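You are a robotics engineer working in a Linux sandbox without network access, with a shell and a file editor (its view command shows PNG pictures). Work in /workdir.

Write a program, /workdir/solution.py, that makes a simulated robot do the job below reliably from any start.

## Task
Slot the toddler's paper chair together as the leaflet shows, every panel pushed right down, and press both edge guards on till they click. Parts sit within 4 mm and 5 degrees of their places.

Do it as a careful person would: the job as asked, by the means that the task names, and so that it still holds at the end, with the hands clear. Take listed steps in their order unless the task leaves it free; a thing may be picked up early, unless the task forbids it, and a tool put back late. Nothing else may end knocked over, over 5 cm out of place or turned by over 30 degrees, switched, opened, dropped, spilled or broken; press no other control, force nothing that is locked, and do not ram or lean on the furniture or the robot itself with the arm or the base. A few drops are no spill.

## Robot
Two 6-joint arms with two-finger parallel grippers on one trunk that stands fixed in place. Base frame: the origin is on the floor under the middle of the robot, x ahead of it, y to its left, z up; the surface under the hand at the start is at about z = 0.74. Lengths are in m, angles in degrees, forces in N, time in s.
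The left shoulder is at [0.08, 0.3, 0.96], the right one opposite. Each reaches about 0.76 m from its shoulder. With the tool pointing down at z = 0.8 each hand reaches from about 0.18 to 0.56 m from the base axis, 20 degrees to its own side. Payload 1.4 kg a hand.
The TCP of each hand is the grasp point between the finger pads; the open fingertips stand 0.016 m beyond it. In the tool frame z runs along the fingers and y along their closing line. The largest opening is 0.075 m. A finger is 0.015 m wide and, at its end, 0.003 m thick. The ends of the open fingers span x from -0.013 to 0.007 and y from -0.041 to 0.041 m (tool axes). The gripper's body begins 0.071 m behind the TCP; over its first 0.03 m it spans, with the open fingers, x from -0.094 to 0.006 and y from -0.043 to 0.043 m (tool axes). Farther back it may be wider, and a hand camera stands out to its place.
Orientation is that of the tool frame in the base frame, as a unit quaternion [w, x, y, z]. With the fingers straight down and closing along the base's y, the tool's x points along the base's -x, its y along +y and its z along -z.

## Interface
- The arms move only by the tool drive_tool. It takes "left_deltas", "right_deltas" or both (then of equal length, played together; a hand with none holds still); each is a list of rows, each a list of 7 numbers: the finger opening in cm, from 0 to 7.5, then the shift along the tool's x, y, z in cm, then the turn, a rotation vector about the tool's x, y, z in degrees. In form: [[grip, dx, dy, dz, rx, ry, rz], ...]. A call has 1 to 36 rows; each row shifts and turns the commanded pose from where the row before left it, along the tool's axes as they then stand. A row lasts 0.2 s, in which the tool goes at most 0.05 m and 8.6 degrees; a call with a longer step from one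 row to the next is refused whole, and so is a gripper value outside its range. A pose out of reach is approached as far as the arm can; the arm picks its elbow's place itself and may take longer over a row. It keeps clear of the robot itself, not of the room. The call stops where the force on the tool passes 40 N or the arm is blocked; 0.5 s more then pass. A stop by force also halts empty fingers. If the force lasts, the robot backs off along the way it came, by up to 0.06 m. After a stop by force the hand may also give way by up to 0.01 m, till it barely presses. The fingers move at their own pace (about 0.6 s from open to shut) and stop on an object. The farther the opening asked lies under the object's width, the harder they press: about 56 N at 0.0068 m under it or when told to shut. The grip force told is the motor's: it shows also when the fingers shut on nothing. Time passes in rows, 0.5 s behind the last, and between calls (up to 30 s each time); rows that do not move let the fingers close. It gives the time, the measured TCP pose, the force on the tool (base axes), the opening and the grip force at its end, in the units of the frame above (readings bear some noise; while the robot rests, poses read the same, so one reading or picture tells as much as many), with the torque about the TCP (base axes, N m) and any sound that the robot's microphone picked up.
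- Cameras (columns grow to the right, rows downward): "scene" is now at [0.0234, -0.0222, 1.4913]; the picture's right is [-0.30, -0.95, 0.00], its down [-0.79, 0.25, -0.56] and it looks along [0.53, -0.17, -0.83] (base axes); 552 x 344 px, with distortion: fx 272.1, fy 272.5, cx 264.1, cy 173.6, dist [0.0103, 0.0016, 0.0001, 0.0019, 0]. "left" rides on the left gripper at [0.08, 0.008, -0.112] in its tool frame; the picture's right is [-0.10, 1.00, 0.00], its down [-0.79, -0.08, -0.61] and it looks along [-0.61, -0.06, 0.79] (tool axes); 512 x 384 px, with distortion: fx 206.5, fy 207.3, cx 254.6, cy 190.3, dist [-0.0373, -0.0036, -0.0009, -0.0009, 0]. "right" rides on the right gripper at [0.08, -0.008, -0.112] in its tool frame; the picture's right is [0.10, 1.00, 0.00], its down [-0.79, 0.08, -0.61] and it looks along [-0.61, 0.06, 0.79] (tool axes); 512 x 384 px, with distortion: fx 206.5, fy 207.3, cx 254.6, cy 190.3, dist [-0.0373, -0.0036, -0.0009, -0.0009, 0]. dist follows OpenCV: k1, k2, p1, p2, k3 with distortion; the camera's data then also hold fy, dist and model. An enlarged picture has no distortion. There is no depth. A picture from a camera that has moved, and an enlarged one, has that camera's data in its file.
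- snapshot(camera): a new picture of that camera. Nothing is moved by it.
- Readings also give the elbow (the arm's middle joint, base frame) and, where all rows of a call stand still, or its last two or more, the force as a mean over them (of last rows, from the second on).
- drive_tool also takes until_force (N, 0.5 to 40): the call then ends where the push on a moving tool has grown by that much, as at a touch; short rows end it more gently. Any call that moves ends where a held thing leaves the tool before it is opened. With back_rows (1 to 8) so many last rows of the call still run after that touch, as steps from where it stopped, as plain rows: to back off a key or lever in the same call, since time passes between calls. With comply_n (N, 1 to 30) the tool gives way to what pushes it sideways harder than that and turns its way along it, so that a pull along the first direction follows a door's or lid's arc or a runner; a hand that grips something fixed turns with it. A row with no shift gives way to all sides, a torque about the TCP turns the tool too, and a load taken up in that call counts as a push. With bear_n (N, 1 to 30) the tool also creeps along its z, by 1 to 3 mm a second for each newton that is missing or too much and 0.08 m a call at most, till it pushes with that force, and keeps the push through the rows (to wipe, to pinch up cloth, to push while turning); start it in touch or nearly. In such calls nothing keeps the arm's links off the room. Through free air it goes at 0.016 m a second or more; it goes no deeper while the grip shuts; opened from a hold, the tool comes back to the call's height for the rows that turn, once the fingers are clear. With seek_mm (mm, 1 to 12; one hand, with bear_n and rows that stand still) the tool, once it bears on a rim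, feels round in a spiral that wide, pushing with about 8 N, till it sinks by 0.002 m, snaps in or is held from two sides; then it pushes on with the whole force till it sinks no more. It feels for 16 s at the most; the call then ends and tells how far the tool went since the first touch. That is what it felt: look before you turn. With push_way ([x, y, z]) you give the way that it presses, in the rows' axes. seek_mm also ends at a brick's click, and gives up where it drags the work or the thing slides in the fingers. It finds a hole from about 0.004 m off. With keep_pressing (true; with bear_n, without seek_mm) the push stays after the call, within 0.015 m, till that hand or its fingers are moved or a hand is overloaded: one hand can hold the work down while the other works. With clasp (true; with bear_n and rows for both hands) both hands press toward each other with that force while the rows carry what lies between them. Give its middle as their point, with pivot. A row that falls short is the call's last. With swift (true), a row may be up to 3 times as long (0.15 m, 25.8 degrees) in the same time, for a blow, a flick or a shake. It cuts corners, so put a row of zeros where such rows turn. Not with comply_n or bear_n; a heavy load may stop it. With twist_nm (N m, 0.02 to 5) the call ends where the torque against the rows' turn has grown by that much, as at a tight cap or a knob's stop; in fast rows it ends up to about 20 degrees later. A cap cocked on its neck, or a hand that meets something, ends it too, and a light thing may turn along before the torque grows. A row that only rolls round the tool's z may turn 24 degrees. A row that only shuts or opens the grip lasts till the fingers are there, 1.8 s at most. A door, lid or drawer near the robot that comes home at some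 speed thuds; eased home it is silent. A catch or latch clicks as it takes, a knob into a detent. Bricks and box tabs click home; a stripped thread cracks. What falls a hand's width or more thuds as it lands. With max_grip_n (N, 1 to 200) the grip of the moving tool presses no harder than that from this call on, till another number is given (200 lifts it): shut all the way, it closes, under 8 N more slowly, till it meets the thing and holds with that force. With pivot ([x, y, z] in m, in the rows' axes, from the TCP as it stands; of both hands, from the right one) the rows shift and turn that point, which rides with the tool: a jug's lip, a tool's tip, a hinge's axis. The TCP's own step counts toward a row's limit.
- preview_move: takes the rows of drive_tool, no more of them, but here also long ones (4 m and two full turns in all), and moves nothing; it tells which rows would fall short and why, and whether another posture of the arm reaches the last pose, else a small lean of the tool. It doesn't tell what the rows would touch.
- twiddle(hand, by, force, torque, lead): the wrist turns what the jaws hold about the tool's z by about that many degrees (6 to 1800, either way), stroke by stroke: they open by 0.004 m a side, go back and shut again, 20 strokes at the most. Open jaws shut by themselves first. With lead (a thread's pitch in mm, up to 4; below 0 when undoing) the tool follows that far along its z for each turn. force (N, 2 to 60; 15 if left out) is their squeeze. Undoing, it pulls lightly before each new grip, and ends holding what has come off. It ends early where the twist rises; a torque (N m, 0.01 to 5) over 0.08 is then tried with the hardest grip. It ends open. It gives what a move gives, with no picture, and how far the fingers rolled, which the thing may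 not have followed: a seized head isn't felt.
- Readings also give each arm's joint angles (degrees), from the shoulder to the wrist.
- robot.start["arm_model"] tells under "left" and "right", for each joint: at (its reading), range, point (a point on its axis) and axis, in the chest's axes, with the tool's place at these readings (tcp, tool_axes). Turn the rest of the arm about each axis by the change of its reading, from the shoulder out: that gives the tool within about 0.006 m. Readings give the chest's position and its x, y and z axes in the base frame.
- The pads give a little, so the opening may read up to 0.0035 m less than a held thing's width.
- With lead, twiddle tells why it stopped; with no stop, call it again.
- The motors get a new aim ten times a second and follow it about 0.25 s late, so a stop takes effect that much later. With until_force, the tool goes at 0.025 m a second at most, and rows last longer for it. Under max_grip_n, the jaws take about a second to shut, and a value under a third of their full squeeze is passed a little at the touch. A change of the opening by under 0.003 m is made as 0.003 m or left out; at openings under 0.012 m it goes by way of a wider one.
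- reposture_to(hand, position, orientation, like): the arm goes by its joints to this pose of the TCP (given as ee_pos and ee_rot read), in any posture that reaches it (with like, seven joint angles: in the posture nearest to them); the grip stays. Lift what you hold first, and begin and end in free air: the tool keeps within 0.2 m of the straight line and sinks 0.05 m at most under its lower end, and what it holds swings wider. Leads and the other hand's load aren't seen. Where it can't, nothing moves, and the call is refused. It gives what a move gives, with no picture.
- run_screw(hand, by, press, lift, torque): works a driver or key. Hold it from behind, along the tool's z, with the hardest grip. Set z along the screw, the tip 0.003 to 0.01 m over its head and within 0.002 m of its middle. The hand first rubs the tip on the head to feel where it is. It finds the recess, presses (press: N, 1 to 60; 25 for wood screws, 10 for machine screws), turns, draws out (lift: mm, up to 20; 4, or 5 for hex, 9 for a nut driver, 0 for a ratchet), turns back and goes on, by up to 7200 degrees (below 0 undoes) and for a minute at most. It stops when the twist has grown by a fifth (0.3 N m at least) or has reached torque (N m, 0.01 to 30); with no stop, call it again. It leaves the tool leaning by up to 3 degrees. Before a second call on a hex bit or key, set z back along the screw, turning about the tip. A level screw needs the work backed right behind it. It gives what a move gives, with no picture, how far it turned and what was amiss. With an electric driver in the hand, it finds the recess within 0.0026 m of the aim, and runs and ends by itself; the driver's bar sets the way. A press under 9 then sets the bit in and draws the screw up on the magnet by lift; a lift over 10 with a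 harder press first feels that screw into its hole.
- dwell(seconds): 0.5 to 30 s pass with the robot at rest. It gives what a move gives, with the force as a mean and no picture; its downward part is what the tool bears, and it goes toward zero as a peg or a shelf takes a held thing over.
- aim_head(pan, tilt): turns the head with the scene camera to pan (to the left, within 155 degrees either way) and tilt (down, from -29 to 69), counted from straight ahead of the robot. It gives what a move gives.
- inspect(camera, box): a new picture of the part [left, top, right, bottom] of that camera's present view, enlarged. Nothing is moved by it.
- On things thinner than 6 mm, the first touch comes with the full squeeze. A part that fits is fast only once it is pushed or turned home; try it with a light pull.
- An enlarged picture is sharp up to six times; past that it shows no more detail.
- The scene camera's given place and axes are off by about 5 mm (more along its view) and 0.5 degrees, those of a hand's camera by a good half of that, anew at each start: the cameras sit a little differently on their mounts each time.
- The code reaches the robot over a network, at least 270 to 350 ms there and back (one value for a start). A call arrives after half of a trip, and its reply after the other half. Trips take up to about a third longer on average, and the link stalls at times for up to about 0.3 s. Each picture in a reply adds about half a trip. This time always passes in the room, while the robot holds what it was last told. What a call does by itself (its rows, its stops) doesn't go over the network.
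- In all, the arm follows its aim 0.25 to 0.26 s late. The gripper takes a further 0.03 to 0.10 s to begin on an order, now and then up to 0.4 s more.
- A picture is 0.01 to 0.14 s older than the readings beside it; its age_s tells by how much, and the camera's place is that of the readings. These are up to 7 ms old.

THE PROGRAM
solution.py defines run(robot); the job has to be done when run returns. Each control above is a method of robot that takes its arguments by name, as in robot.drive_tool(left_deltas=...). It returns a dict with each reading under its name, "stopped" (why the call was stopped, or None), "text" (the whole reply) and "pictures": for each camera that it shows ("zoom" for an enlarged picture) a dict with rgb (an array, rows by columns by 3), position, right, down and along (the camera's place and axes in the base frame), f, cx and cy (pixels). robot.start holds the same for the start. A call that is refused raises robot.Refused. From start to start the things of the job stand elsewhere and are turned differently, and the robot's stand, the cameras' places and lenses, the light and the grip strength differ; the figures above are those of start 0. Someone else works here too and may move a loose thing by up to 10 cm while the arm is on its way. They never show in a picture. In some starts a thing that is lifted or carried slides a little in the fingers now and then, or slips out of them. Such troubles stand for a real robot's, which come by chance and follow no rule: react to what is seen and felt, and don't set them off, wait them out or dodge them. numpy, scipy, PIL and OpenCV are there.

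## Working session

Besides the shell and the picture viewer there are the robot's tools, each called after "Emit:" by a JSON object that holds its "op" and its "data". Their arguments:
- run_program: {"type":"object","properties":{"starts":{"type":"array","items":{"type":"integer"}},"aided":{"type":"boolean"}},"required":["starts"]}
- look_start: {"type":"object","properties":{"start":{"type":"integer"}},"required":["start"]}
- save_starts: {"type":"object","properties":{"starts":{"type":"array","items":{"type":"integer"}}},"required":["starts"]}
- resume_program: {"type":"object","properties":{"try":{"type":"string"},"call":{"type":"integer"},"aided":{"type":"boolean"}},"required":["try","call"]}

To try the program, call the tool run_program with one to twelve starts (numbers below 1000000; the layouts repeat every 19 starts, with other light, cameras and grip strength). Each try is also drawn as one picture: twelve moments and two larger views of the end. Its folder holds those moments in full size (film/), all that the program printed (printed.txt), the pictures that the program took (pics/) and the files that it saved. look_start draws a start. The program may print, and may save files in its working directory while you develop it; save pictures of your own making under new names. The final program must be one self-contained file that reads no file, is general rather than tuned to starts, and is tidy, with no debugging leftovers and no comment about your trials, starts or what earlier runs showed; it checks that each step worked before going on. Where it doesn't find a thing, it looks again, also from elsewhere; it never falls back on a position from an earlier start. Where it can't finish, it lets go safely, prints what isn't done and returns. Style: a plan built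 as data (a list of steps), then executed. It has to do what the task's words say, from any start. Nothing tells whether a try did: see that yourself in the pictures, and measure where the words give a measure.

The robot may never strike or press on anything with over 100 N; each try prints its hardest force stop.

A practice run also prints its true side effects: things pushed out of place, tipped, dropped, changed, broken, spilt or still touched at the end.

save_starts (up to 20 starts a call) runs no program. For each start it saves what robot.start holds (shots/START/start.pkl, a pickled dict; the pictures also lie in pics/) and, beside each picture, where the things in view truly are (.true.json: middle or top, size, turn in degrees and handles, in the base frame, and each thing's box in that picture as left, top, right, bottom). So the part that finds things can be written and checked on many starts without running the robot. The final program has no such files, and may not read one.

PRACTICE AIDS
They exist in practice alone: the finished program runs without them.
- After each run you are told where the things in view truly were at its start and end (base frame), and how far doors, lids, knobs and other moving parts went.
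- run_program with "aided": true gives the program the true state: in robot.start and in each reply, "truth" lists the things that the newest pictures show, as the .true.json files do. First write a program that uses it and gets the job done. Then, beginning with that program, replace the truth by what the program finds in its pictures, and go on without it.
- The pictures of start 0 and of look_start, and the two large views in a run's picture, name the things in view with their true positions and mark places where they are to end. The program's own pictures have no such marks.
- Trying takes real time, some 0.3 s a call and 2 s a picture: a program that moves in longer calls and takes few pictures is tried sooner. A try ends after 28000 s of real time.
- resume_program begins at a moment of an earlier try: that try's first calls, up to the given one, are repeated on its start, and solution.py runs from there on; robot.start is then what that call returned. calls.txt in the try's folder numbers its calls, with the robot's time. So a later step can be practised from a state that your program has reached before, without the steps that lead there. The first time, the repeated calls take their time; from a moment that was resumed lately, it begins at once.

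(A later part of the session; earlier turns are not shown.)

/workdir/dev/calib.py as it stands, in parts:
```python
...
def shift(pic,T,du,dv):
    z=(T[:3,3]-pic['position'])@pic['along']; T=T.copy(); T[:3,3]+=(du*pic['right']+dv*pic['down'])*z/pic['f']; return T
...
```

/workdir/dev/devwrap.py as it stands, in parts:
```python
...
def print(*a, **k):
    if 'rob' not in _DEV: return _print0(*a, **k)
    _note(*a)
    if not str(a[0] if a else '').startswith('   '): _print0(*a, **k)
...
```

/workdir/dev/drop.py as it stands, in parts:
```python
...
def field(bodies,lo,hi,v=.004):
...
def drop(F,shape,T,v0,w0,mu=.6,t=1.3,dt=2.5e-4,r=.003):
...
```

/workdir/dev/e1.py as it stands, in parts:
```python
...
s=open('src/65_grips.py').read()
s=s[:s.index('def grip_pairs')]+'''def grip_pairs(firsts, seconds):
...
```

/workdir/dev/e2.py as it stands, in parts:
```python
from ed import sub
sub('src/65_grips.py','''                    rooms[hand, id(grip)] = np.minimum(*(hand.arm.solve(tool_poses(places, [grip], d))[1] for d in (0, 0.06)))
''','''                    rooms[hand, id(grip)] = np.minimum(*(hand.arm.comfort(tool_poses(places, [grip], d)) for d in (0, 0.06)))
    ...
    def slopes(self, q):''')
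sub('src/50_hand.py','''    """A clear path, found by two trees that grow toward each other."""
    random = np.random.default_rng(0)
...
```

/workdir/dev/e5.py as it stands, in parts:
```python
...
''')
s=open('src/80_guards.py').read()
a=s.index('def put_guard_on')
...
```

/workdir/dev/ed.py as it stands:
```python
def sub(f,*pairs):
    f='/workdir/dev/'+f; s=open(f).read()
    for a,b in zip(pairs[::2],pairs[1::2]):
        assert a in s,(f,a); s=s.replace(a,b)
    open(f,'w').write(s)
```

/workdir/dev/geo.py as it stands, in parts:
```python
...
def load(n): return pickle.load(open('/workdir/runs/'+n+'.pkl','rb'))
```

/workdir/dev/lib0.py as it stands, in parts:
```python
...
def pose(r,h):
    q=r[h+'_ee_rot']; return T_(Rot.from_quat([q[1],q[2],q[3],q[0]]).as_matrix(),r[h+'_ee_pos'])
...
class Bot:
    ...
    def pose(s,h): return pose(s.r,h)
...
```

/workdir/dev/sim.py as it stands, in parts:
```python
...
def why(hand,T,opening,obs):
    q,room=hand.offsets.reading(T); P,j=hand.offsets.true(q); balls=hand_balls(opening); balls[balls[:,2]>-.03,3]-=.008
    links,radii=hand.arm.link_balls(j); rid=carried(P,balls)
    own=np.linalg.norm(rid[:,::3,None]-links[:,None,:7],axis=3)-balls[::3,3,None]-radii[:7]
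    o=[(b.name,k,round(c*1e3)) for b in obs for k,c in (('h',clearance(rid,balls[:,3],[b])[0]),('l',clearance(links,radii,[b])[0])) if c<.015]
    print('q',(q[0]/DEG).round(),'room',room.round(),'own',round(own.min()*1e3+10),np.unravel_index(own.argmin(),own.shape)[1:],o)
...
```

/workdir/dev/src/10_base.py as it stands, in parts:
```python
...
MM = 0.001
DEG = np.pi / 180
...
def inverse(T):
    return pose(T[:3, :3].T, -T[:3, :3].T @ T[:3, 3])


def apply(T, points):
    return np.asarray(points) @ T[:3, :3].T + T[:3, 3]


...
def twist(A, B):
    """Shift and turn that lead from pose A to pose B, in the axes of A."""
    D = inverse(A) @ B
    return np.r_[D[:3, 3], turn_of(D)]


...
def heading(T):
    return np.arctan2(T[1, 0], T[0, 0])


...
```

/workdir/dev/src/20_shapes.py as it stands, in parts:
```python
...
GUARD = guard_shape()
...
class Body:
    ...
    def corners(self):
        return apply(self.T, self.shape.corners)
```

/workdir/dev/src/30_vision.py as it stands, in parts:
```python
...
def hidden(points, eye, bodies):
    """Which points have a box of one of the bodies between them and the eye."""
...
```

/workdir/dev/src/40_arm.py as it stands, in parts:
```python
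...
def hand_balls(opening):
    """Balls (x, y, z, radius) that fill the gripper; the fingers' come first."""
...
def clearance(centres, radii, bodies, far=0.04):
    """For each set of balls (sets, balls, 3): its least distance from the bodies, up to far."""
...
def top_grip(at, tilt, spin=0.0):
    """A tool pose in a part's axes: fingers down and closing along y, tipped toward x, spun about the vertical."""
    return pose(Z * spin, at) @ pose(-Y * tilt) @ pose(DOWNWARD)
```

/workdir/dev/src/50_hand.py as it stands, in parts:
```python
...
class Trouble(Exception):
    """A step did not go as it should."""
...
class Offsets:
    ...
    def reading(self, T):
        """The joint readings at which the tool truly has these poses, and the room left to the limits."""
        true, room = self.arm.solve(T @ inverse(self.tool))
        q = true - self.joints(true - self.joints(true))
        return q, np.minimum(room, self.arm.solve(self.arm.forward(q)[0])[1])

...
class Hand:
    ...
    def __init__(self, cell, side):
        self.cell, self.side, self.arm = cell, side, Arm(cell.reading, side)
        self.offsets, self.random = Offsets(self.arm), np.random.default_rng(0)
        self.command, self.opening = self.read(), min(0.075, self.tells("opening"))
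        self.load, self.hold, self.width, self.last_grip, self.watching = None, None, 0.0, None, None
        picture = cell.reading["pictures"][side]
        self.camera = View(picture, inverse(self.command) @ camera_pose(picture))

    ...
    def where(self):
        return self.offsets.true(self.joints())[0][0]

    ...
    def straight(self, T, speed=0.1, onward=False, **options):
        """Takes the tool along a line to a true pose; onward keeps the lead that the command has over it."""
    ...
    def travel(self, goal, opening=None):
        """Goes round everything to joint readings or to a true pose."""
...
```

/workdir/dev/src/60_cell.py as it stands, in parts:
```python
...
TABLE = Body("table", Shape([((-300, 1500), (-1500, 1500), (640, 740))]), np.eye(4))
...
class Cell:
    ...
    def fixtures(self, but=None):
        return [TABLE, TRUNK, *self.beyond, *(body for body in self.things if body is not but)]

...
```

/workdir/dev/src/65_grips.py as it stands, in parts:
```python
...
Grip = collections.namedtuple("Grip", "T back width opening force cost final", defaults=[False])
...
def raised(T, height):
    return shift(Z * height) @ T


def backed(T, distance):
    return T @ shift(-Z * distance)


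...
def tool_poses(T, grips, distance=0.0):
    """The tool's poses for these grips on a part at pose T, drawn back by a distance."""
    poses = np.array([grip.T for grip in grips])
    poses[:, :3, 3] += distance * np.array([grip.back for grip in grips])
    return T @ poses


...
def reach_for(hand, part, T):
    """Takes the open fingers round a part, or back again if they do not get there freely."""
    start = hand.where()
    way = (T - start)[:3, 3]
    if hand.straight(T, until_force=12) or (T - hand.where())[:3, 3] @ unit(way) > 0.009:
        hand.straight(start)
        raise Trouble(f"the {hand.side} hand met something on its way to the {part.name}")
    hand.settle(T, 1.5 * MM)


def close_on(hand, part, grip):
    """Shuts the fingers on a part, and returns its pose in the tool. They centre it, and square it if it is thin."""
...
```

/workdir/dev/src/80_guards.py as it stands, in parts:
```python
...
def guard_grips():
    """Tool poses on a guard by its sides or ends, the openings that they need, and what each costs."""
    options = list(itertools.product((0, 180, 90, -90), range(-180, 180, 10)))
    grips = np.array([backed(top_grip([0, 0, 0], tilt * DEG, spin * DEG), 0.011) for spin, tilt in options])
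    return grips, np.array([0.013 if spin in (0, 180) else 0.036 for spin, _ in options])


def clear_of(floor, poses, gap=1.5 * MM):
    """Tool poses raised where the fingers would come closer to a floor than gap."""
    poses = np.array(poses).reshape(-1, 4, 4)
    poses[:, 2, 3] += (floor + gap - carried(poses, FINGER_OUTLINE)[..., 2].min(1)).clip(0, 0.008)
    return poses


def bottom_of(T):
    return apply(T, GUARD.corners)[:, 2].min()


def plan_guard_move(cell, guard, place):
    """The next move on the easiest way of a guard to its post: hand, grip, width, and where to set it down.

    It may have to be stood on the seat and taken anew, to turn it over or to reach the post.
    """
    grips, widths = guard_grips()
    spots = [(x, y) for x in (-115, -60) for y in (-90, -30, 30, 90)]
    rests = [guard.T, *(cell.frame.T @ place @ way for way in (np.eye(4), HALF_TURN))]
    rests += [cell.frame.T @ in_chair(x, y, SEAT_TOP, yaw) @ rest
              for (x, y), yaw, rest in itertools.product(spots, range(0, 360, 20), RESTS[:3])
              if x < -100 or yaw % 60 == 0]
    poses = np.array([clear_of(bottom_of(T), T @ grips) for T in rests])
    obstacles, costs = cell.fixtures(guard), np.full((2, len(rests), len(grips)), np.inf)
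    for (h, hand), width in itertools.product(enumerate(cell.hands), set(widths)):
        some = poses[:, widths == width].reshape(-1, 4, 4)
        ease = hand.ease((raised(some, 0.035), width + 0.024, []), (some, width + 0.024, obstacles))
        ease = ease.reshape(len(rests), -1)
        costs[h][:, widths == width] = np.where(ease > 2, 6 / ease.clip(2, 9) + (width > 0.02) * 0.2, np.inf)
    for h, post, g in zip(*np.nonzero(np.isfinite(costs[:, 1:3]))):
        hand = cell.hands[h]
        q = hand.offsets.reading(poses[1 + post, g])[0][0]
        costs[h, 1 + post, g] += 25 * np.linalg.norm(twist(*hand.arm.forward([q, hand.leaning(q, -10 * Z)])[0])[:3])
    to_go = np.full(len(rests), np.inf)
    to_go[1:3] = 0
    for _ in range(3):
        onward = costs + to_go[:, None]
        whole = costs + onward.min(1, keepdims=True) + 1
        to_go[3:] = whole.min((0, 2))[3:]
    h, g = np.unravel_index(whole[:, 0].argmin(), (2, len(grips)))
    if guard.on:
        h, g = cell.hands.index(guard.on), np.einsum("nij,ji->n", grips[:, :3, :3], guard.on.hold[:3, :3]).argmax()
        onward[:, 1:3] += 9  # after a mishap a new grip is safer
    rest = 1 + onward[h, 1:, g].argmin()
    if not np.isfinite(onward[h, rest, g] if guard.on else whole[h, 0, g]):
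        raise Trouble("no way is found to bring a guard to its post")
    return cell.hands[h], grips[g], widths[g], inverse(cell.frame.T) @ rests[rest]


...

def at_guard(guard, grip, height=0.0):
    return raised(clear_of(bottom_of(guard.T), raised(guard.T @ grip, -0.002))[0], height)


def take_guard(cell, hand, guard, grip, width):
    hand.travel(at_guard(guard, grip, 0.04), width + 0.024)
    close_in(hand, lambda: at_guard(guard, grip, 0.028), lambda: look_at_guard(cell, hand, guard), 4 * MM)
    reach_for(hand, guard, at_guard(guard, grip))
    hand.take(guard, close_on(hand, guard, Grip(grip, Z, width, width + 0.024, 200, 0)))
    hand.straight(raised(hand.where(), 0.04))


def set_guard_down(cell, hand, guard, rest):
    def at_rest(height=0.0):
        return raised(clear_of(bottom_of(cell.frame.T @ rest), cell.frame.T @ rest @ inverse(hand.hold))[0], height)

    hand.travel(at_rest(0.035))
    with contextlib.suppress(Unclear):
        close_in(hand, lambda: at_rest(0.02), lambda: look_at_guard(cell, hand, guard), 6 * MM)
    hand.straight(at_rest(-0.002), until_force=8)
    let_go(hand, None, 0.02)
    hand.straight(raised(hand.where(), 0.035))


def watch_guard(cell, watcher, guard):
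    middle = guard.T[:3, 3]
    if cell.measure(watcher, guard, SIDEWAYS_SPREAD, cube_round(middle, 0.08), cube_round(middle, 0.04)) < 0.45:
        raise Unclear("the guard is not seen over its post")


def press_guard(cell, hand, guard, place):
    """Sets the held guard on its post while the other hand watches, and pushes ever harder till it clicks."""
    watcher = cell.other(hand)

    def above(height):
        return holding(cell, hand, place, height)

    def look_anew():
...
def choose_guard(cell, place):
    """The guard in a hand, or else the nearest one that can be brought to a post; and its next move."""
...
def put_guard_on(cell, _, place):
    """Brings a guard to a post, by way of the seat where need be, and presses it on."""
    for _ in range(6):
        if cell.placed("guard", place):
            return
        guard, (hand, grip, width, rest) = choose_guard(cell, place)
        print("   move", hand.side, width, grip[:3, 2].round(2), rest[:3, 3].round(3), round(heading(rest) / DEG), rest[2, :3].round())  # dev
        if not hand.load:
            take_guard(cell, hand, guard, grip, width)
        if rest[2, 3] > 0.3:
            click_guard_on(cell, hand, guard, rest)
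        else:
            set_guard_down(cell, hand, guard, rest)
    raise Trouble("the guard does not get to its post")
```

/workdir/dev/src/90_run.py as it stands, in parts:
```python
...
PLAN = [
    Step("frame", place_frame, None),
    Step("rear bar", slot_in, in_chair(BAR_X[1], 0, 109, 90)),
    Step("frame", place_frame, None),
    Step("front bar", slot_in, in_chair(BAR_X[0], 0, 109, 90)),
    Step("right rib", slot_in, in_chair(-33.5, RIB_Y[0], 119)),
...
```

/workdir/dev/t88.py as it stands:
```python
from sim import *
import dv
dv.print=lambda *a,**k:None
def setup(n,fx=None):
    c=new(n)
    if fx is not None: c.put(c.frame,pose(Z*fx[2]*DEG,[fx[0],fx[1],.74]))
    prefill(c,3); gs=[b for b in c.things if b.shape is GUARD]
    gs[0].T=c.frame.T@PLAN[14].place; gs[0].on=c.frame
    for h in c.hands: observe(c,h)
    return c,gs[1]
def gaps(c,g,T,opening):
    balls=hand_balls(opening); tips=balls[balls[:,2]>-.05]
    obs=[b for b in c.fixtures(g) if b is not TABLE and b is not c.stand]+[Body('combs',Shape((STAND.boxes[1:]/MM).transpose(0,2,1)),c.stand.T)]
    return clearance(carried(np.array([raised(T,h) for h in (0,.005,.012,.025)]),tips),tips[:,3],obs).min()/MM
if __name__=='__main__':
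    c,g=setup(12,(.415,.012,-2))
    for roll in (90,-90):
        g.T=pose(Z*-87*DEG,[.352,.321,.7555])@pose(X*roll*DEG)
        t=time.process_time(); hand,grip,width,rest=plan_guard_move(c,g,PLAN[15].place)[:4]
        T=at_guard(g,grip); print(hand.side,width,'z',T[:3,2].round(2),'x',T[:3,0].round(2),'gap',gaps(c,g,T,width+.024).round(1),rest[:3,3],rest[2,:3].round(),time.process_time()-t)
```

```bash
cd /workdir/dev; cat > t89.py <<'E'
from t88 import *
import drop
out=[]
for n in (12,):
    c,g=setup(n,(.415,.012,-2)); rng=np.random.default_rng(0)
    F=drop.field([TABLE]+[b for b in c.things if b is not g],(0,-.5,.70),(.9,.8,1.15))
    N=400
    a=g.T[:3,3]+[0,0,.04]; b=apply(c.frame.T,[-.115,.03,.2]); s=rng.uniform(0,1,N)[:,None]
    at=a+(b-a)*s; at[:,2]=a[2]+(b[2]+.03-a[2])*np.clip(s[:,0]*2,0,1); at[:,0]+=rng.uniform(-.02,.09,N)
    T=np.tile(np.eye(4),(N,1,1)); T[:,:3,3]=at; T[:,:3,:3]=Rotation.from_euler('xyz',rng.uniform([-90,-30,-180],[90,30,180],(N,3)),degrees=True).as_matrix()
    o,v=drop.drop(F,GUARD,T,rng.normal(size=(N,3))*.12,rng.normal(size=(N,3))*2,t=1.2)
    tilt=np.degrees(np.arccos(abs(o[:,2,:3]).max(1).clip(0,1))); ax=abs(o[:,2,:3]).argmax(1)
    print('flat',(tilt<5).mean(),'5-15',((tilt>5)&(tilt<15)).mean(),'>15',(tilt>15).mean(),'on end',((tilt<5)&(ax==0)).mean(),'moving',(v>.02).mean())
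    print('z',np.histogram(o[:,2,3],[0,.74,.7495,.759,.77,.79,.89,.93,2])[0])
    pickle.dump(o,open('gd.pkl','wb'))
E
time python3 t89.py; sed -n 1,146p src/45_fallen.py
```

```text
flat 0.97 5-15 0.0 >15 0.03 on end 0.0 moving 0.0
z [  0 106 146   3   1   0 144   0]
# ---------------------------------------------------------------- where a fallen part may lie

TABLE_TOP = 0.74
GRID, GRID_SIZE = 0.003, (320, 600)
FALLEN_SPREAD = spread(3, [5, 1.2, 1.2])


def on_grid(points):
    return (points[..., :2] + [0, 0.9]) / GRID


def height_under(heights, points):
    columns, rows = np.moveaxis(np.int32(on_grid(points) + 0.5), -1, 0)
    return heights.take(rows * GRID_SIZE[0] + columns, mode="clip")


def box_corners(bodies):
    return [apply(body.T, list(itertools.product(*box.T))) for body in bodies for box in body.shape.boxes]


def paint(layer, pixels, value):
    cv2.fillConvexPoly(layer, cv2.convexHull(np.int32(pixels + 0.5)), value)


def relief(bodies):
    """How high the bodies stand, on a grid over the table."""
    heights = np.full(GRID_SIZE[::-1], TABLE_TOP, np.float32)
    for box in sorted(box_corners(bodies), key=lambda box: box[:, 2].max()):
        paint(heights, on_grid(box), box[:, 2].max())
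    return heights


@functools.cache
def rim_of(shape):
    """Points close together along the outer edges of a part, 3 mm within it."""
    lines = [np.linspace(-half, half, int(half / 0.004) + 1) for half in shape.hull[1] - 3 * MM]
    return np.array([p for p in itertools.product(*lines) if sum(v in line[[0, -1]] for v, line in zip(p, lines)) > 1])


def lowered(shape, heights, guesses):
    """The poses at which a part comes down on a relief, for rows of x, y, yaw, pitch and roll."""
    poses = np.tile(np.eye(4), (len(guesses), 1, 1))
    poses[:, :3, :3], poses[:, :2, 3] = Rotation.from_euler("ZYX", guesses[:, 2:]).as_matrix(), guesses[:, :2]
    rim = carried(poses, rim_of(shape))
    poses[:, 2, 3] = (height_under(heights, rim) - rim[..., 2]).max(1) + 3 * MM
    return poses


def direction(ways):
    return np.int32(np.arctan2(ways[..., 1], ways[..., 0]) * DIRECTIONS / np.pi + DIRECTIONS + 0.5) % DIRECTIONS


class Clues:
    """What a view shows of a part's colour, and of edges, that the known bodies do not explain."""

    def __init__(self, view, part, bodies, heights):
        self.view, self.shape, self.blurred = view, part.shape, {}
        expected, free = np.zeros(view.size[::-1], np.float32), np.pad(np.ones(view.size[::-1] - 2, np.float32), 1)
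        for box in box_corners([body for body in bodies if body.colour == part.colour]):
            paint(expected, view.project(box), 1)
        for box in box_corners(view.covers):
            if (apply(inverse(view.T), box)[:, 2] > 0).all():
                paint(free, view.project(box), 0)
        shown = view.colour_map(part.colour)
        self.colours = (shown * (1 - cv2.dilate(expected, None)) - 0.7 * (1 - shown)) * free
        self.edges = view.edge_maps(0) * free
        for body in bodies:
            index = seen_edges(view, body, bodies)
            ends = [view.project(apply(body.T, (body.shape.middle + s * body.shape.half)[index])) for s in (-1.2, 1.2)]
            for a, b, layer in zip(*np.int32(np.array(ends) + 0.5).tolist(), direction(ends[1] - ends[0])):
                for k in range(layer - 2, layer + 3):
                    cv2.line(self.edges[k % DIRECTIONS], a, b, 0, 2)
        eye, self.shade = view.T[:3, 3], heights  # below the shade a point is hidden
        for share in np.arange(0.2, 0.99, 0.005):
            toward_eye = np.c_[share * np.eye(2), (1 - share) * on_grid(eye)]
            nearer = cv2.warpAffine(heights, toward_eye, GRID_SIZE, flags=cv2.WARP_INVERSE_MAP)
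            self.shade = np.maximum(self.shade, eye[2] + (nearer - eye[2]) / share)

    def merits(self, poses, blur, pick):
        """How well the part suits the clues at these poses, judged by some of its pieces of edge."""
        view, shape = self.view, self.shape
        if blur not in self.blurred:
            self.blurred[blur] = np.array([cv2.GaussianBlur(layer, (0, 0), blur) * blur ** 0.7 for layer in self.edges])
        inside, middles = carried(poses, shape.inside[:len(pick) // 2]), carried(poses, shape.middle[pick])
        shown = [points[..., 2] > height_under(self.shade, points) - 4 * MM for points in (inside, middles)]
        eyes = np.einsum("nji,nj->ni", poses[:, :3, :3], view.T[:3, 3] - poses[:, :3, 3])
        facing = ((eyes @ shape.faces[pick].reshape(-1, 3).T).reshape(len(poses), -1, 2) > 0).any(2)
        pixels = view.project(middles)
        ways = view.project(carried(poses, (shape.middle + shape.half)[pick])) - pixels
        distances = np.linalg.norm(eyes, axis=1, keepdims=True)
        lengths = (np.linalg.norm(ways, axis=2) * distances / (view.f * 0.004)).clip(0, 1)
        columns, rows = np.moveaxis(np.int32(pixels + 0.5).clip(0, view.size - 1), -1, 0)
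        edges = (self.blurred[blur][direction(ways), rows, columns] - 0.05) * lengths * facing * shown[1]
        areas = abs(unit(eyes)) @ unit(1 / shape.hull[1])
        return 2 * edges.mean(1) + areas * (view.at(self.colours, inside) * shown[0]).mean(1)


def fallen_poses(part, views, bodies, scatter, count=60000):
    """Distinct poses round where a part was lost that rest on something and suit the pictures, the best first."""
    random, shape, heights = np.random.default_rng(0), part.shape, relief(bodies)
    clues = [Clues(view, part, bodies, heights) for view in views]
    tips = np.array([[0, 0, 0, 0, 0], [0, 0, 0, 4, 0], [0, 0, 0, -4, 0], [0, 0, 0, 0, 15], [0, 0, 0, 0, -15]]) * DEG
    guesses = random.normal(size=(count, 5)) * [scatter, scatter, 8 * scatter, 0.45, 9]
    guesses[:, :3] += [*part.T[:2, 3], heading(part.T)]
    guesses[::2, 3], guesses[::3, 4] = 0, random.integers(4, size=count // 3) * np.pi / 2
    for blur, keep, children in ((4, 3000, 6), (3, 1000, 12), (2, 400, 20), (1.5, 200, 30), (1, 200, 0)):
        pick, values = random.permutation(len(shape.middle))[:40 if blur > 2 else 120], []
        for some in np.array_split(guesses, len(guesses) // 2000):
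            poses = lowered(shape, heights, some)
            values += list(np.mean([clue.merits(poses, blur, pick) for clue in clues], axis=0))
        best = np.argsort(values)[-6 * keep:]
        levels = np.array([lowered(shape, heights, guesses[best] + tip)[:, 2, 3] for tip in tips])
        best = best[np.argsort(30 * (levels[0] - levels.min(0) - 2 * MM).clip(0, 0.008) - np.take(values, best))]
        kinds = np.round(guesses[best] / [0.08, 0.02, 0.2, 0.3, 0.6])
        parents = guesses[best[np.sort(np.unique(kinds, axis=0, return_index=True)[1])[:keep]]]
        steps = random.normal(size=(children, len(parents), 5)) * (random.random((children, len(parents), 5)) < 0.6)
        guesses = np.vstack([parents, *(parents + steps * blur * [0.003, 0.002, 0.012, 0.02, 0.05])])
    found = []
    for T in lowered(shape, heights, guesses):
        if all(abs(apply(T, shape.corners) - apply(other, shape.corners)).max() > 0.02 for other in found):
            found.append(T)
    return found[:12]


def best_fit(part, poses, views, bodies):
    """The part at the pose near one of these where it explains the most edges, and how many more than without it."""
    def explained(things):
        share, count = agreement(views, things, things)
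        return (share - 0.6) * count

    fits, plain, twins = [], explained(bodies), [body for body in bodies if body.shape is part.shape]
    for T in poses:
        probe = Body(part.name, part.shape, T, part.colour)
        share = match(Freedom([probe], T, FALLEN_SPREAD), views, [probe], bodies, (1,), 1)
        inside = apply(probe.T, probe.shape.inside)
        painted = np.concatenate([view.colour_at(part.colour, inside)[shown] for view in views
                                  for shown in [~hidden(inside, view.T[:3, 3], bodies + view.covers)]])
        if share > 0.5 and painted.sum() > 0.4 * len(painted) and overlap(probe, twins) < 0.3:
            fits.append((explained(bodies + [probe]) - plain, probe))
    return max(fits, key=lambda fit: fit[0], default=(0, None))


def best_side_up(part, views, bodies):
    return best_fit(part, [part.T @ pose(X * roll * DEG) for roll in (0, 90, 180, 270)], views, bodies)


real	0m12.792s
user	0m12.777s
sys	0m0.188s
```

```bash
cd /workdir/dev; cat > e24.py <<'E'
from ed import sub
sub('src/80_guards.py','''    """Tool poses on a guard by its sides or ends, the openings that they need, and what each costs."""
    options = list(itertools.product((0, 180, 90, -90), range(-180, 180, 10)))
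    grips = np.array([backed(top_grip([0, 0, 0], tilt * DEG, spin * DEG), 0.011) for spin, tilt in options])
    return grips, np.array([0.013 if spin in (0, 180) else 0.036 for spin, _ in options])
''','''    """Grips from all round on a guard: by its sides, by its ends, and by its top and feet."""
    ways = (np.eye(4), 0.013, 0), (pose(Z * np.pi / 2), 0.036, 0.2), (pose(X * np.pi / 2), 0.017, 0.4)
    return [Grip(way @ backed(top_grip([0, 0, 0], tilt * DEG, spin * DEG), 0.011), Z, width, width + 0.024, 200, cost)
            for (way, width, cost), spin, tilt in itertools.product(ways, (0, 180), range(-180, 180, 10))]
''',
'''def plan_guard_move(cell, guard, place):
    """The next move on the easiest way of a guard to its post: hand, grip, width, and where to set it down.

    It may have to be stood on the seat and taken anew, to turn it over or to reach the post.
    """
    grips, widths = guard_grips()
''','''def at_guard(guard, grip, height=0.0):
    return raised(clear_of(bottom_of(guard.T), raised(guard.T @ grip.T, -0.002))[0], height)


def snug_grip(cell, hand, guard, grip):
    """A grip, shifted or narrowed as far as that keeps the fingers off what is round a guard, with its added cost."""
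    misses = np.array(list(itertools.product((-2.5, 2.5), (-2.5, 2.5), (0, 6, 14, 30, 45)))) * MM
    options = []
    for aside, narrower in itertools.product((0, -3, 3, -6, 6), (0, 11)):
        option = grip._replace(T=grip.T @ shift(X * aside * MM), opening=grip.opening - narrower * MM)
        T, balls = at_guard(guard, option), hand_balls(option.opening)
        gap = clearance(apply(T, balls[:, :3]) + misses[:, None], balls[:, 3], cell.fixtures(guard), 0).min()
        balked = sum(np.linalg.norm(twist(T, other) * [1, 1, 1, 0.05, 0.05, 0.05]) < 0.03 for other in hand.balked)
        options.append(option._replace(cost=abs(aside) / 15 + narrower / 20 - gap / MM + 3 * balked))
        if not gap:
            break
    return min(options, key=lambda option: option.cost)


def guard_costs(cell, guard, rests, grips):
    """What it costs each hand to hold a guard with each grip in each of some rests."""
    poses = np.array([clear_of(bottom_of(T), tool_poses(T, grips)) for T in rests])
    openings, extras = np.array([(grip.opening, grip.cost) for grip in grips]).T
    obstacles, eases = cell.fixtures(guard), np.zeros((2, len(rests), len(grips)))
    for (h, hand), opening in itertools.product(enumerate(cell.hands), set(openings)):
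        some = (openings == opening) & (abs(poses[..., 2, 1]) < 0.5)
        eases[h][some] = hand.ease((raised(poses[some], 0.035), opening, []), (poses[some], opening, obstacles))
    return np.where(eases > 2, 6 / eases.clip(2, 9) + extras, np.inf)


def plan_guard_move(cell, guard, place):
    """The next move on the easiest way of a guard to its post: hand, grip, and where to set it down.

    It may have to be stood on the seat and taken anew, to turn it over or to reach the post.
    """
    grips = guard_grips()
''',
'''    poses = np.array([clear_of(bottom_of(T), T @ grips) for T in rests])
    obstacles, costs = cell.fixtures(guard), np.full((2, len(rests), len(grips)), np.inf)
    for (h, hand), width in itertools.product(enumerate(cell.hands), set(widths)):
        some = poses[:, widths == width].reshape(-1, 4, 4)
        ease = hand.ease((raised(some, 0.035), width + 0.024, []), (some, width + 0.024, obstacles))
        ease = ease.reshape(len(rests), -1)
        costs[h][:, widths == width] = np.where(ease > 2, 6 / ease.clip(2, 9) + (width > 0.02) * 0.2, np.inf)
    for h, post, g in zip(*np.nonzero(np.isfinite(costs[:, 1:3]))):
        hand = cell.hands[h]
        q = hand.offsets.reading(poses[1 + post, g])[0][0]
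''','''    costs, firsts = guard_costs(cell, guard, rests, grips), {}
    for h, g in zip(*np.nonzero(np.isfinite(costs[:, 0]))):
        firsts[h, g] = snug_grip(cell, cell.hands[h], guard, grips[g])
        costs[h, 0, g] += firsts[h, g].cost
    for h, post, g in zip(*np.nonzero(np.isfinite(costs[:, 1:3]))):
        hand = cell.hands[h]
        q = hand.offsets.reading(rests[1 + post] @ grips[g].T)[0][0]
''',
'''        h, g = cell.hands.index(guard.on), np.einsum("nij,ji->n", grips[:, :3, :3], guard.on.hold[:3, :3]).argmax()
''','''        h, g = cell.hands.index(guard.on), np.argmax([np.trace((guard.on.hold @ grip.T)[:3, :3]) for grip in grips])
''',
'''    return cell.hands[h], grips[g], widths[g], inverse(cell.frame.T) @ rests[rest]
''','''    return cell.hands[h], firsts.get((h, g)), inverse(cell.frame.T) @ rests[rest]
''',
'''def at_guard(guard, grip, height=0.0):
    return raised(clear_of(bottom_of(guard.T), raised(guard.T @ grip, -0.002))[0], height)


def take_guard(cell, hand, guard, grip, width):
    hand.travel(at_guard(guard, grip, 0.04), width + 0.024)
''','''def take_guard(cell, hand, guard, grip):
    hand.travel(at_guard(guard, grip, 0.04), grip.opening)
''',
'''close_on(hand, guard, Grip(grip, Z, width, width + 0.024, 200, 0)))''','''close_on(hand, guard, grip))''',
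'''        guard, (hand, grip, width, rest) = choose_guard(cell, place)
        print("   move", hand.side, width, grip[:3, 2].round(2), rest''','''        guard, (hand, grip, rest) = choose_guard(cell, place)
        print("   move", hand.side, grip and (grip.width, grip.T[:3, 2].round(2), round(grip.cost, 1)), rest''',
'''take_guard(cell, hand, guard, grip, width)
        if rest''','''take_guard(cell, hand, guard, grip)
        if rest''')
sub('src/50_hand.py','''        picture = cell.reading["pictures"][side]
''','''        self.balked = []  # poses that the open fingers did not get to
        picture = cell.reading["pictures"][side]
''')
sub('src/65_grips.py','''        hand.straight(start)
        raise Trouble(f"the {hand.side} hand met''','''        hand.balked.append(T)
        hand.straight(start)
        raise Trouble(f"the {hand.side} hand met''')
E
python3 e24.py; cat > t90.py <<'E'
from t88 import *
c,g=setup(12,(.415,.012,-2))
gc0=dv.guard_costs; C={}
def gc(cell,guard,rests,grips):
    if not C: C[0]=gc0(cell,guard,rests[1:],grips)
    return np.concatenate([gc0(cell,guard,rests[:1],grips),C[0]],axis=1)
dv.guard_costs=gc
t=time.process_time(); plan_guard_move(c,g,PLAN[15].place); print('t',time.process_time()-t,'post kinds',{guard_grips()[k].width for k in np.nonzero(np.isfinite(C[0][:,:2]))[2]})
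P=[pose(Z*-87*DEG,[.352,.321,.7555])@pose(X*r*DEG) for r in (90,-90)]+list(pickle.load(open('gd.pkl','rb')))
res=[]
for i,T in enumerate(P[:int(sys.argv[1])]):
    if abs(T[2,:3]).max()<.99: continue
    g.T=T; loc=(apply(inverse(c.frame.T),T[:3,3])*1e3).round()
    seen=1-hidden(apply(T,GUARD.inside),np.array([.03,0,1.49]),[b for b in c.things if b is not g]).mean()
    try:
        hand,grip,rest=plan_guard_move(c,g,PLAN[15].place); A=at_guard(g,grip); gp=gaps(c,g,A,grip.opening); res.append(0 if gp>1.5 else 1)
        if i<2 or gp<1.5 or grip.cost>1: print(i,loc,'seen %.1f'%seen,hand.side,grip.width,round(grip.opening,3),'z',A[:3,2].round(2),'cost %.1f gap %.1f'%(grip.cost,gp))
    except Trouble as t: print(i,loc,'seen %.1f'%seen,'NONE'); res.append(2)
print(np.bincount(res))
E
time python3 t90.py 200
```

```text
t 15.722787671 post kinds {0.013}
0 [-74. 307.  15.] seen 1.0 left 0.036 0.06 z [ 0.5   0.03 -0.87] cost 0.0 gap -0.0
1 [-74. 307.  15.] seen 1.0 left 0.036 0.06 z [-0.17 -0.01 -0.98] cost 0.0 gap -3.1
10 [-250.  106.    6.] seen 1.0 NONE
21 [-71. 235.  15.] seen 1.0 left 0.036 0.06 z [-0.17  0.01 -0.98] cost 0.0 gap -2.3
27 [-113.  200.   15.] seen 1.0 left 0.036 0.06 z [-0.21 -0.27 -0.94] cost 0.0 gap 0.8
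30 [-251.   58.    6.] seen 1.0 NONE
33 [-119.  168.    6.] seen 1.0 NONE
36 [-85. 201.  15.] seen 1.0 left 0.036 0.06 z [-0.24 -0.44 -0.87] cost 0.0 gap -6.8
37 [-97. 152.   6.] seen 0.4 NONE
41 [-85. 205.  17.] seen 1.0 NONE
42 [ 26. 163.   8.] seen 0.0 NONE
43 [-160.  161.    8.] seen 1.0 NONE
46 [-160.  155.    6.] seen 1.0 NONE
52 [-46.  94. 166.] seen 1.0 left 0.036 0.06 z [-0.  0. -1.] cost 0.0 gap 1.5
56 [-82. 195.  15.] seen 1.0 left 0.036 0.06 z [-0.11 -0.49 -0.87] cost 0.0 gap -4.1
58 [-127.  148.    6.] seen 1.0 NONE
61 [-93. 285.  15.] seen 1.0 left 0.036 0.06 z [ 0.37  0.34 -0.87] cost 0.0 gap 1.3
62 [-28. 164.   8.] seen 0.0 NONE
66 [-81. 236.  15.] seen 1.0 left 0.017 0.041 z [ 0.55  0.34 -0.77] cost 0.0 gap -1.6
68 [-91. 244.  15.] seen 1.0 left 0.036 0.06 z [ 0.41 -0.49 -0.77] cost 0.0 gap -1.2
69 [-244.   23.    6.] seen 1.0 NONE
71 [-72. 230.  15.] seen 1.0 left 0.036 0.06 z [-0.17  0.02 -0.98] cost 0.0 gap -7.3
72 [-72. 126. 166.] seen 1.0 left 0.036 0.06 z [-0.21 -0.84 -0.5 ] cost 0.0 gap -2.6
73 [-274.  112.    6.] seen 1.0 NONE
75 [-335.  -32.    6.] seen 1.0 NONE
76 [-213.  128.    6.] seen 1.0 NONE
77 [-180.  189.   17.] seen 1.0 NONE
81 [-233.  271.    6.] seen 1.0 left 0.036 0.06 z [-0.29  0.18 -0.94] cost 0.0 gap -0.1
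83 [-51. 145.   6.] seen 0.0 NONE
86 [-88. 214.  15.] seen 1.0 left 0.036 0.06 z [-0.2  -0.28 -0.94] cost 0.0 gap -3.5
90 [-113.  258.   15.] seen 1.0 left 0.036 0.06 z [-0.26 -0.22 -0.94] cost 0.0 gap 0.8
93 [-156.   85.    6.] seen 1.0 NONE
99 [-38.  72. 166.] seen 1.0 left 0.036 0.06 z [-0. -0. -1.] cost 0.0 gap 1.5
108 [-233.  159.    6.] seen 1.0 left 0.017 0.041 z [-0.38 -0.33 -0.87] cost 0.0 gap -0.9
110 [-70. 258.  15.] seen 1.0 left 0.036 0.06 z [-0.17  0.01 -0.98] cost 0.0 gap -8.0
112 [-136.  160.    6.] seen 1.0 NONE
116 [-271.  208.    6.] seen 1.0 NONE
117 [-39. 138.   8.] seen 0.0 NONE
119 [-89. 311.  17.] seen 1.0 left 0.036 0.06 z [ 0.48  0.43 -0.77] cost 0.0 gap -1.3
122 [-103.  171.    8.] seen 0.9 NONE
123 [-79. 162.   6.] seen 0.0 NONE
124 [-171.   13.    6.] seen 1.0 NONE
126 [-152.  143.    6.] seen 1.0 NONE
127 [-97. 270.  15.] seen 1.0 left 0.036 0.06 z [-0.14  0.11 -0.98] cost 0.0 gap -1.1
131 [-85. 234.  15.] seen 1.0 left 0.036 0.06 z [-0.25 -0.24 -0.94] cost 0.0 gap -7.4
135 [-59. 133.   6.] seen 0.0 NONE
141 [-73. 194.  17.] seen 0.7 left 0.013 0.037 z [-0.06 -0.64 -0.77] cost 0.0 gap -6.4
146 [-85. 203.  15.] seen 1.0 left 0.036 0.06 z [ 0.61 -0.47 -0.64] cost 0.0 gap -3.0
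147 [-92.  25. 166.] seen 1.0 left 0.036 0.06 z [-0. -0. -1.] cost 0.0 gap 1.5
150 [-84. 139.   8.] seen 0.0 NONE
155 [-175.   -7.    6.] seen 1.0 NONE
164 [-157.  135.    6.] seen 1.0 NONE
168 [-94. 196.  15.] seen 1.0 left 0.036 0.06 z [-0.28 -0.19 -0.94] cost 0.0 gap -1.4
169 [-218.   60.    6.] seen 1.0 NONE
171 [-211.  110.    8.] seen 1.0 NONE
172 [-147.  149.    8.] seen 1.0 NONE
174 [-114.  160.    6.] seen 1.0 NONE
175 [-122.  197.   15.] seen 1.0 NONE
176 [-263.  107.    6.] seen 1.0 NONE
188 [-100.  134.    6.] seen 0.0 NONE
189 [-163.   36.    6.] seen 1.0 NONE
191 [-140.  151.    6.] seen 1.0 NONE
193 [-102.  166.    8.] seen 0.8 NONE
[131  25  38]
real	1m1.119s
user	1m0.147s
sys	0m1.102s
```

```bash
cd /workdir/dev; python3 - <<'E'
from ed import sub
sub('src/80_guards.py','cell.fixtures(guard), 0).min()','cell.fixtures(guard), 0.0).min()')
E
python3 t90.py 200 | grep -v "\[-[23]" | grep -v NONE; cat > t91.py <<'E'
from t88 import *
c,g=setup(12,(.415,.012,-2)); print(c.edge, apply(inverse(c.frame.T),c.stand.corners()).round(3)[::2,:2])
P=[None]*2+list(pickle.load(open('gd.pkl','rb'))); grips=guard_grips(); h=c.left
for i in (33,37,41,43,46,58,77,93,112,122,124,126,155,164,172,174,175,189,191,193):
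    g.T=T=P[i]; loc=(apply(inverse(c.frame.T),T[:3,3])*1e3).round(); o=[]
    for turns in ([np.eye(4)],[pose(Z*a*DEG) for a in (-25,25)],[pose(X*a*DEG) for a in (-15,15)],[pose(X*a*DEG) for a in (-30,30)]):
        poses=np.vstack([clear_of(bottom_of(T),tool_poses(T,grips)@shift(Z*.011)@t@shift(-Z*.011)) for t in turns]); ok=abs(poses[:,2,1])<.6; poses=poses[ok]
        e=np.max([hh.ease((poses,.04,c.fixtures(g))) for hh in c.hands],0); o.append(e.max().round())
        if len(o)==1:
            k=np.argsort(-h.offsets.reading(poses)[1].clip(None,3)*100-e)[0]; B=poses[k]
    print(i,loc,round(heading(T)/DEG),T[2,:3].round(),o,B[:3,2].round(2),end=' '); why(h,B[None],.04,c.fixtures(g))
E
python3 t91.py
```

```text
t 16.383080451 post kinds {0.013}
0 [-74. 307.  15.] seen 1.0 left 0.036 0.06 z [ 0.5   0.03 -0.87] cost 0.2 gap 2.2
1 [-74. 307.  15.] seen 1.0 left 0.036 0.06 z [ 0.5   0.03 -0.87] cost 0.2 gap 2.2
27 [-113.  200.   15.] seen 1.0 left 0.036 0.06 z [-0.21 -0.27 -0.94] cost 0.0 gap 0.8
52 [-46.  94. 166.] seen 1.0 left 0.036 0.06 z [-0.  0. -1.] cost 0.0 gap 1.5
72 [-72. 126. 166.] seen 1.0 left 0.036 0.06 z [-0.18 -0.74 -0.64] cost 0.0 gap 1.0
90 [-113.  258.   15.] seen 1.0 left 0.036 0.06 z [-0.26 -0.22 -0.94] cost 0.0 gap 0.8
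127 [-97. 270.  15.] seen 1.0 left 0.036 0.06 z [-0.14  0.11 -0.98] cost 1.1 gap -1.1
141 [-73. 194.  17.] seen 0.7 left 0.013 0.037 z [-0.06 -0.64 -0.77] cost 6.8 gap -6.4
147 [-92.  25. 166.] seen 1.0 left 0.036 0.06 z [-0. -0. -1.] cost 0.0 gap 1.5
[148   8  38]
0.18400000000000008 [[-0.198  0.184]
 [-0.194  0.464]
 [ 0.112  0.179]
 [ 0.116  0.459]]
33 [-119.  168.    6.] -5 [0. 1. 0.] [np.float64(-1.0), np.float64(0.0), np.float64(-3.0), np.float64(2.0)] [-0.07 -0.76 -0.64] q [  2.  27. 140.  16.  40. -94.] room [24.] own 71 (np.int64(36), np.int64(6)) [('table', 'h', 3), ('stand', 'h', -6), ('channel', 'h', 8), ('channel', 'h', 8)]
37 [-97. 152.   6.] 114 [-0.  1. -0.] [np.float64(-4.0), np.float64(-4.0), np.float64(-3.0), np.float64(2.0)] [-0. -0. -1.] q [ 32.  32. 119.  29.  90. -34.] room [56.] own 67 (np.int64(36), np.int64(6)) [('table', 'h', 10), ('frame', 'h', -28), ('frame', 'l', 1), ('front bar', 'h', -16), ('left rib', 'h', -13), ('left rib', 'l', -8), ('channel', 'l', -2), ('channel', 'h', -6), ('channel', 'l', -17), ('channel', 'h', -36), ('channel', 'l', -15), ('channel', 'h', -26), ('channel', 'l', 5)]
41 [-85. 205.  17.] -159 [ 0.  0. -1.] [np.float64(9.0), np.float64(12.0), np.float64(9.0), np.float64(5.0)] [ 0.16  0.06 -0.98] q [ 15.  23. 130.  19.  96.  35.] room [45.] own 71 (np.int64(36), np.int64(6)) [('stand', 'h', 7), ('channel', 'h', 13), ('channel', 'h', 13)]
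43 [-160.  161.    8.] 75 [-0.  0. -1.] [np.float64(10.0), np.float64(5.0), np.float64(9.0), np.float64(-3.0)] [-0.05 -0.17 -0.98] q [ 13.  19. 146.  15.  80.  88.] room [29.] own 72 (np.int64(36), np.int64(6)) [('table', 'h', 11), ('frame', 'h', 10), ('stand', 'h', 10), ('front bar', 'h', 14)]
46 [-160.  155.    6.] 42 [ 0.  1. -0.] [np.float64(-4.0), np.float64(0.0), np.float64(6.0), np.float64(3.0)] [-0.13 -0.12 -0.98] q [ 17.  26. 134.  25.  81.  58.] room [41.] own 68 (np.int64(36), np.int64(6)) [('table', 'h', 10), ('frame', 'h', 6), ('stand', 'h', 9), ('front bar', 'h', -5), ('channel', 'l', 1), ('channel', 'l', 1), ('channel', 'h', -4)]
58 [-127.  148.    6.] 78 [-0. -1. -0.] [np.float64(-3.0), np.float64(0.0), np.float64(3.0), np.float64(2.0)] [-0.17  0.04 -0.98] q [ 26.  37. 113.  39.  88.  14.] room [49.] own 62 (np.int64(36), np.int64(6)) [('table', 'h', 10), ('frame', 'h', -20), ('frame', 'l', -25), ('rear bar', 'l', -14), ('front bar', 'h', -15), ('left rib', 'l', 3), ('channel', 'l', -36), ('channel', 'h', -13), ('channel', 'l', -39), ('channel', 'h', -27), ('channel', 'l', -19), ('channel', 'h', -11), ('channel', 'l', 8)]
77 [-180.  189.   17.] 25 [ 0. -0. -1.] [np.float64(12.0), np.float64(12.0), np.float64(9.0), np.float64(5.0)] [-0.16 -0.07 -0.98] q [ 14.  23. 136.  29.  84.  38.] room [39.] own 67 (np.int64(36), np.int64(6)) [('stand', 'h', 11), ('channel', 'h', 15)]
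93 [-156.   85.    6.] -176 [0. 1. 0.] [np.float64(-4.0), np.float64(-3.0), np.float64(-3.0), np.float64(-3.0)] [-0.5  -0.04 -0.87] q [30. 52. 96. 58. 74. 30.] room [30.] own 50 (np.int64(36), np.int64(6)) [('table', 'h', 10), ('frame', 'h', -14), ('frame', 'l', -20), ('rear bar', 'l', -31), ('front bar', 'h', -14), ('left rib', 'h', -15), ('left rib', 'l', -36), ('channel', 'h', 15), ('channel', 'l', -34), ('channel', 'h', -35), ('channel', 'l', -41), ('channel', 'h', -30), ('channel', 'l', -31), ('channel', 'h', -13)]
112 [-136.  160.    6.] -175 [ 0. -1.  0.] [np.float64(-4.0), np.float64(2.0), np.float64(3.0), np.float64(2.0)] [ 0.07 -0.76 -0.64] q [  4.  21. 153.  -6.  41. -75.] room [22.] own 76 (np.int64(36), np.int64(6)) [('table', 'h', 3), ('stand', 'h', -6), ('front bar', 'h', 7), ('channel', 'h', 10)]
122 [-103.  171.    8.] -17 [ 0.  0. -1.] [np.float64(-4.0), np.float64(-1.0), np.float64(-2.0), np.float64(4.0)] [ 0.33 -0.1  -0.94] q [ 24.  18. 143.  -1.  92.   7.] room [32.] own 75 (np.int64(36), np.int64(6)) [('table', 'h', 11), ('trunk', 'h', 9), ('frame', 'h', -10), ('stand', 'h', 2), ('front bar', 'h', -12), ('channel', 'h', -11), ('channel', 'l', 8), ('channel', 'h', -13), ('channel', 'l', 8)]
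124 [-171.   13.    6.] -146 [-0.  1.  0.] [np.float64(-6.0), np.float64(2.0), np.float64(-5.0), np.float64(-3.0)] [-0.41 -0.28 -0.87] q [ 34.  45. 110.  38.  62.  66.] room [50.] own 63 (np.int64(36), np.int64(6)) [('table', 'h', 10), ('frame', 'h', -5), ('frame', 'l', -12), ('rear bar', 'l', 5), ('front bar', 'h', -17), ('front bar', 'l', -3), ('middle rib', 'h', 0), ('middle rib', 'l', 5), ('left rib', 'h', -24), ('left rib', 'l', -34), ('channel', 'l', -16), ('channel', 'h', 3), ('channel', 'l', -36), ('channel', 'h', -36), ('channel', 'l', -38), ('channel', 'h', -28), ('channel', 'l', -25)]
126 [-152.  143.    6.] -93 [-0. -1. -0.] [np.float64(-3.0), np.float64(2.0), np.float64(7.0), np.float64(-2.0)] [-0.17  0.01 -0.98] q [ 27.  34. 120.  35.  86.  24.] room [53.] own 64 (np.int64(36), np.int64(6)) [('table', 'h', 10), ('frame', 'h', -15), ('frame', 'l', -29), ('rear bar', 'l', 10), ('front bar', 'h', -15), ('front bar', 'l', 10), ('left rib', 'l', 7), ('channel', 'l', -11), ('channel', 'h', 1), ('channel', 'l', -38), ('channel', 'h', -33), ('channel', 'l', -31), ('channel', 'h', -36), ('channel', 'l', -4)]
155 [-175.   -7.    6.] 70 [-0. -1.  0.] [np.float64(-3.0), np.float64(-1.0), np.float64(0.0), np.float64(-4.0)] [ 0.88 -0.32 -0.34] q [ 81.  46. 154. -73. 145.  32.] room [15.] own 58 (np.int64(36), np.int64(6)) [('table', 'h', -50), ('trunk', 'h', -89), ('trunk', 'l', -43)]
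164 [-157.  135.    6.] 43 [ 0. -1.  0.] [np.float64(-3.0), np.float64(-3.0), np.float64(-2.0), np.float64(3.0)] [ 0.34 -0.36 -0.87] q [ 33.  10. 161. -20.  83. -12.] room [14.] own 76 (np.int64(36), np.int64(6)) [('table', 'h', 10), ('trunk', 'h', -21), ('frame', 'h', -16), ('front bar', 'h', -15), ('channel', 'h', 14), ('channel', 'h', -14), ('channel', 'l', 14)]
172 [-147.  149.    8.] -61 [ 0. -0. -1.] [np.float64(3.0), np.float64(2.0), np.float64(-4.0), np.float64(-2.0)] [ 0.37 -0.67 -0.64] q [ 14.  22. 172. -52.  56. -35.] room [3.] own 69 (np.int64(36), np.int64(6)) [('table', 'h', 3), ('trunk', 'h', 10), ('stand', 'h', 12), ('front bar', 'h', 9), ('channel', 'h', 9)]
174 [-114.  160.    6.] 176 [-0.  1. -0.] [np.float64(-4.0), np.float64(0.0), np.float64(-3.0), np.float64(2.0)] [-0.05 -0.76 -0.64] q [  4.  27. 140.  12.  40. -89.] room [29.] own 73 (np.int64(36), np.int64(6)) [('table', 'h', 3), ('stand', 'h', -6), ('front bar', 'h', 15), ('channel', 'h', 1), ('channel', 'h', 1)]
175 [-122.  197.   15.] -116 [-0.  1.  0.] [np.float64(-1.0), np.float64(12.0), np.float64(7.0), np.float64(6.0)] [-0.22 -0.45 -0.87] q [ -5.  37. 123.  36.  65.  55.] room [52.] own 63 (np.int64(36), np.int64(6)) [('stand', 'h', -1)]
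189 [-163.   36.    6.] 43 [-0.  1.  0.] [np.float64(-4.0), np.float64(-3.0), np.float64(-3.0), np.float64(-3.0)] [ 0.44 -0.47 -0.77] q [ 54.  20. 156. -36.  94.   5.] room [19.] own 74 (np.int64(36), np.int64(6)) [('table', 'h', 10), ('trunk', 'h', -37), ('front bar', 'h', 4), ('left rib', 'h', -14), ('channel', 'h', -16)]
191 [-140.  151.    6.] 19 [-0. -1.  0.] [np.float64(-3.0), np.float64(2.0), np.float64(-1.0), np.float64(1.0)] [ 0.25 -0.72 -0.64] q [  9.  20. 165. -34.  48. -50.] room [10.] own 74 (np.int64(36), np.int64(6)) [('table', 'h', 3), ('stand', 'h', -6), ('front bar', 'h', 5), ('channel', 'h', 12)]
193 [-102.  166.    8.] 124 [ 0. -0. -1.] [np.float64(-3.0), np.float64(5.0), np.float64(4.0), np.float64(4.0)] [ 0.14  0.1  -0.98] q [ 23.  24. 131.  19.  98.  56.] room [44.] own 70 (np.int64(36), np.int64(6)) [('table', 'h', 12), ('frame', 'h', -3), ('frame', 'l', 10), ('stand', 'h', 5), ('front bar', 'h', -9), ('channel', 'l', 14), ('channel', 'h', 11), ('channel', 'l', -2), ('channel', 'h', -11), ('channel', 'l', -2), ('channel', 'h', -7), ('channel', 'l', 10)]
```

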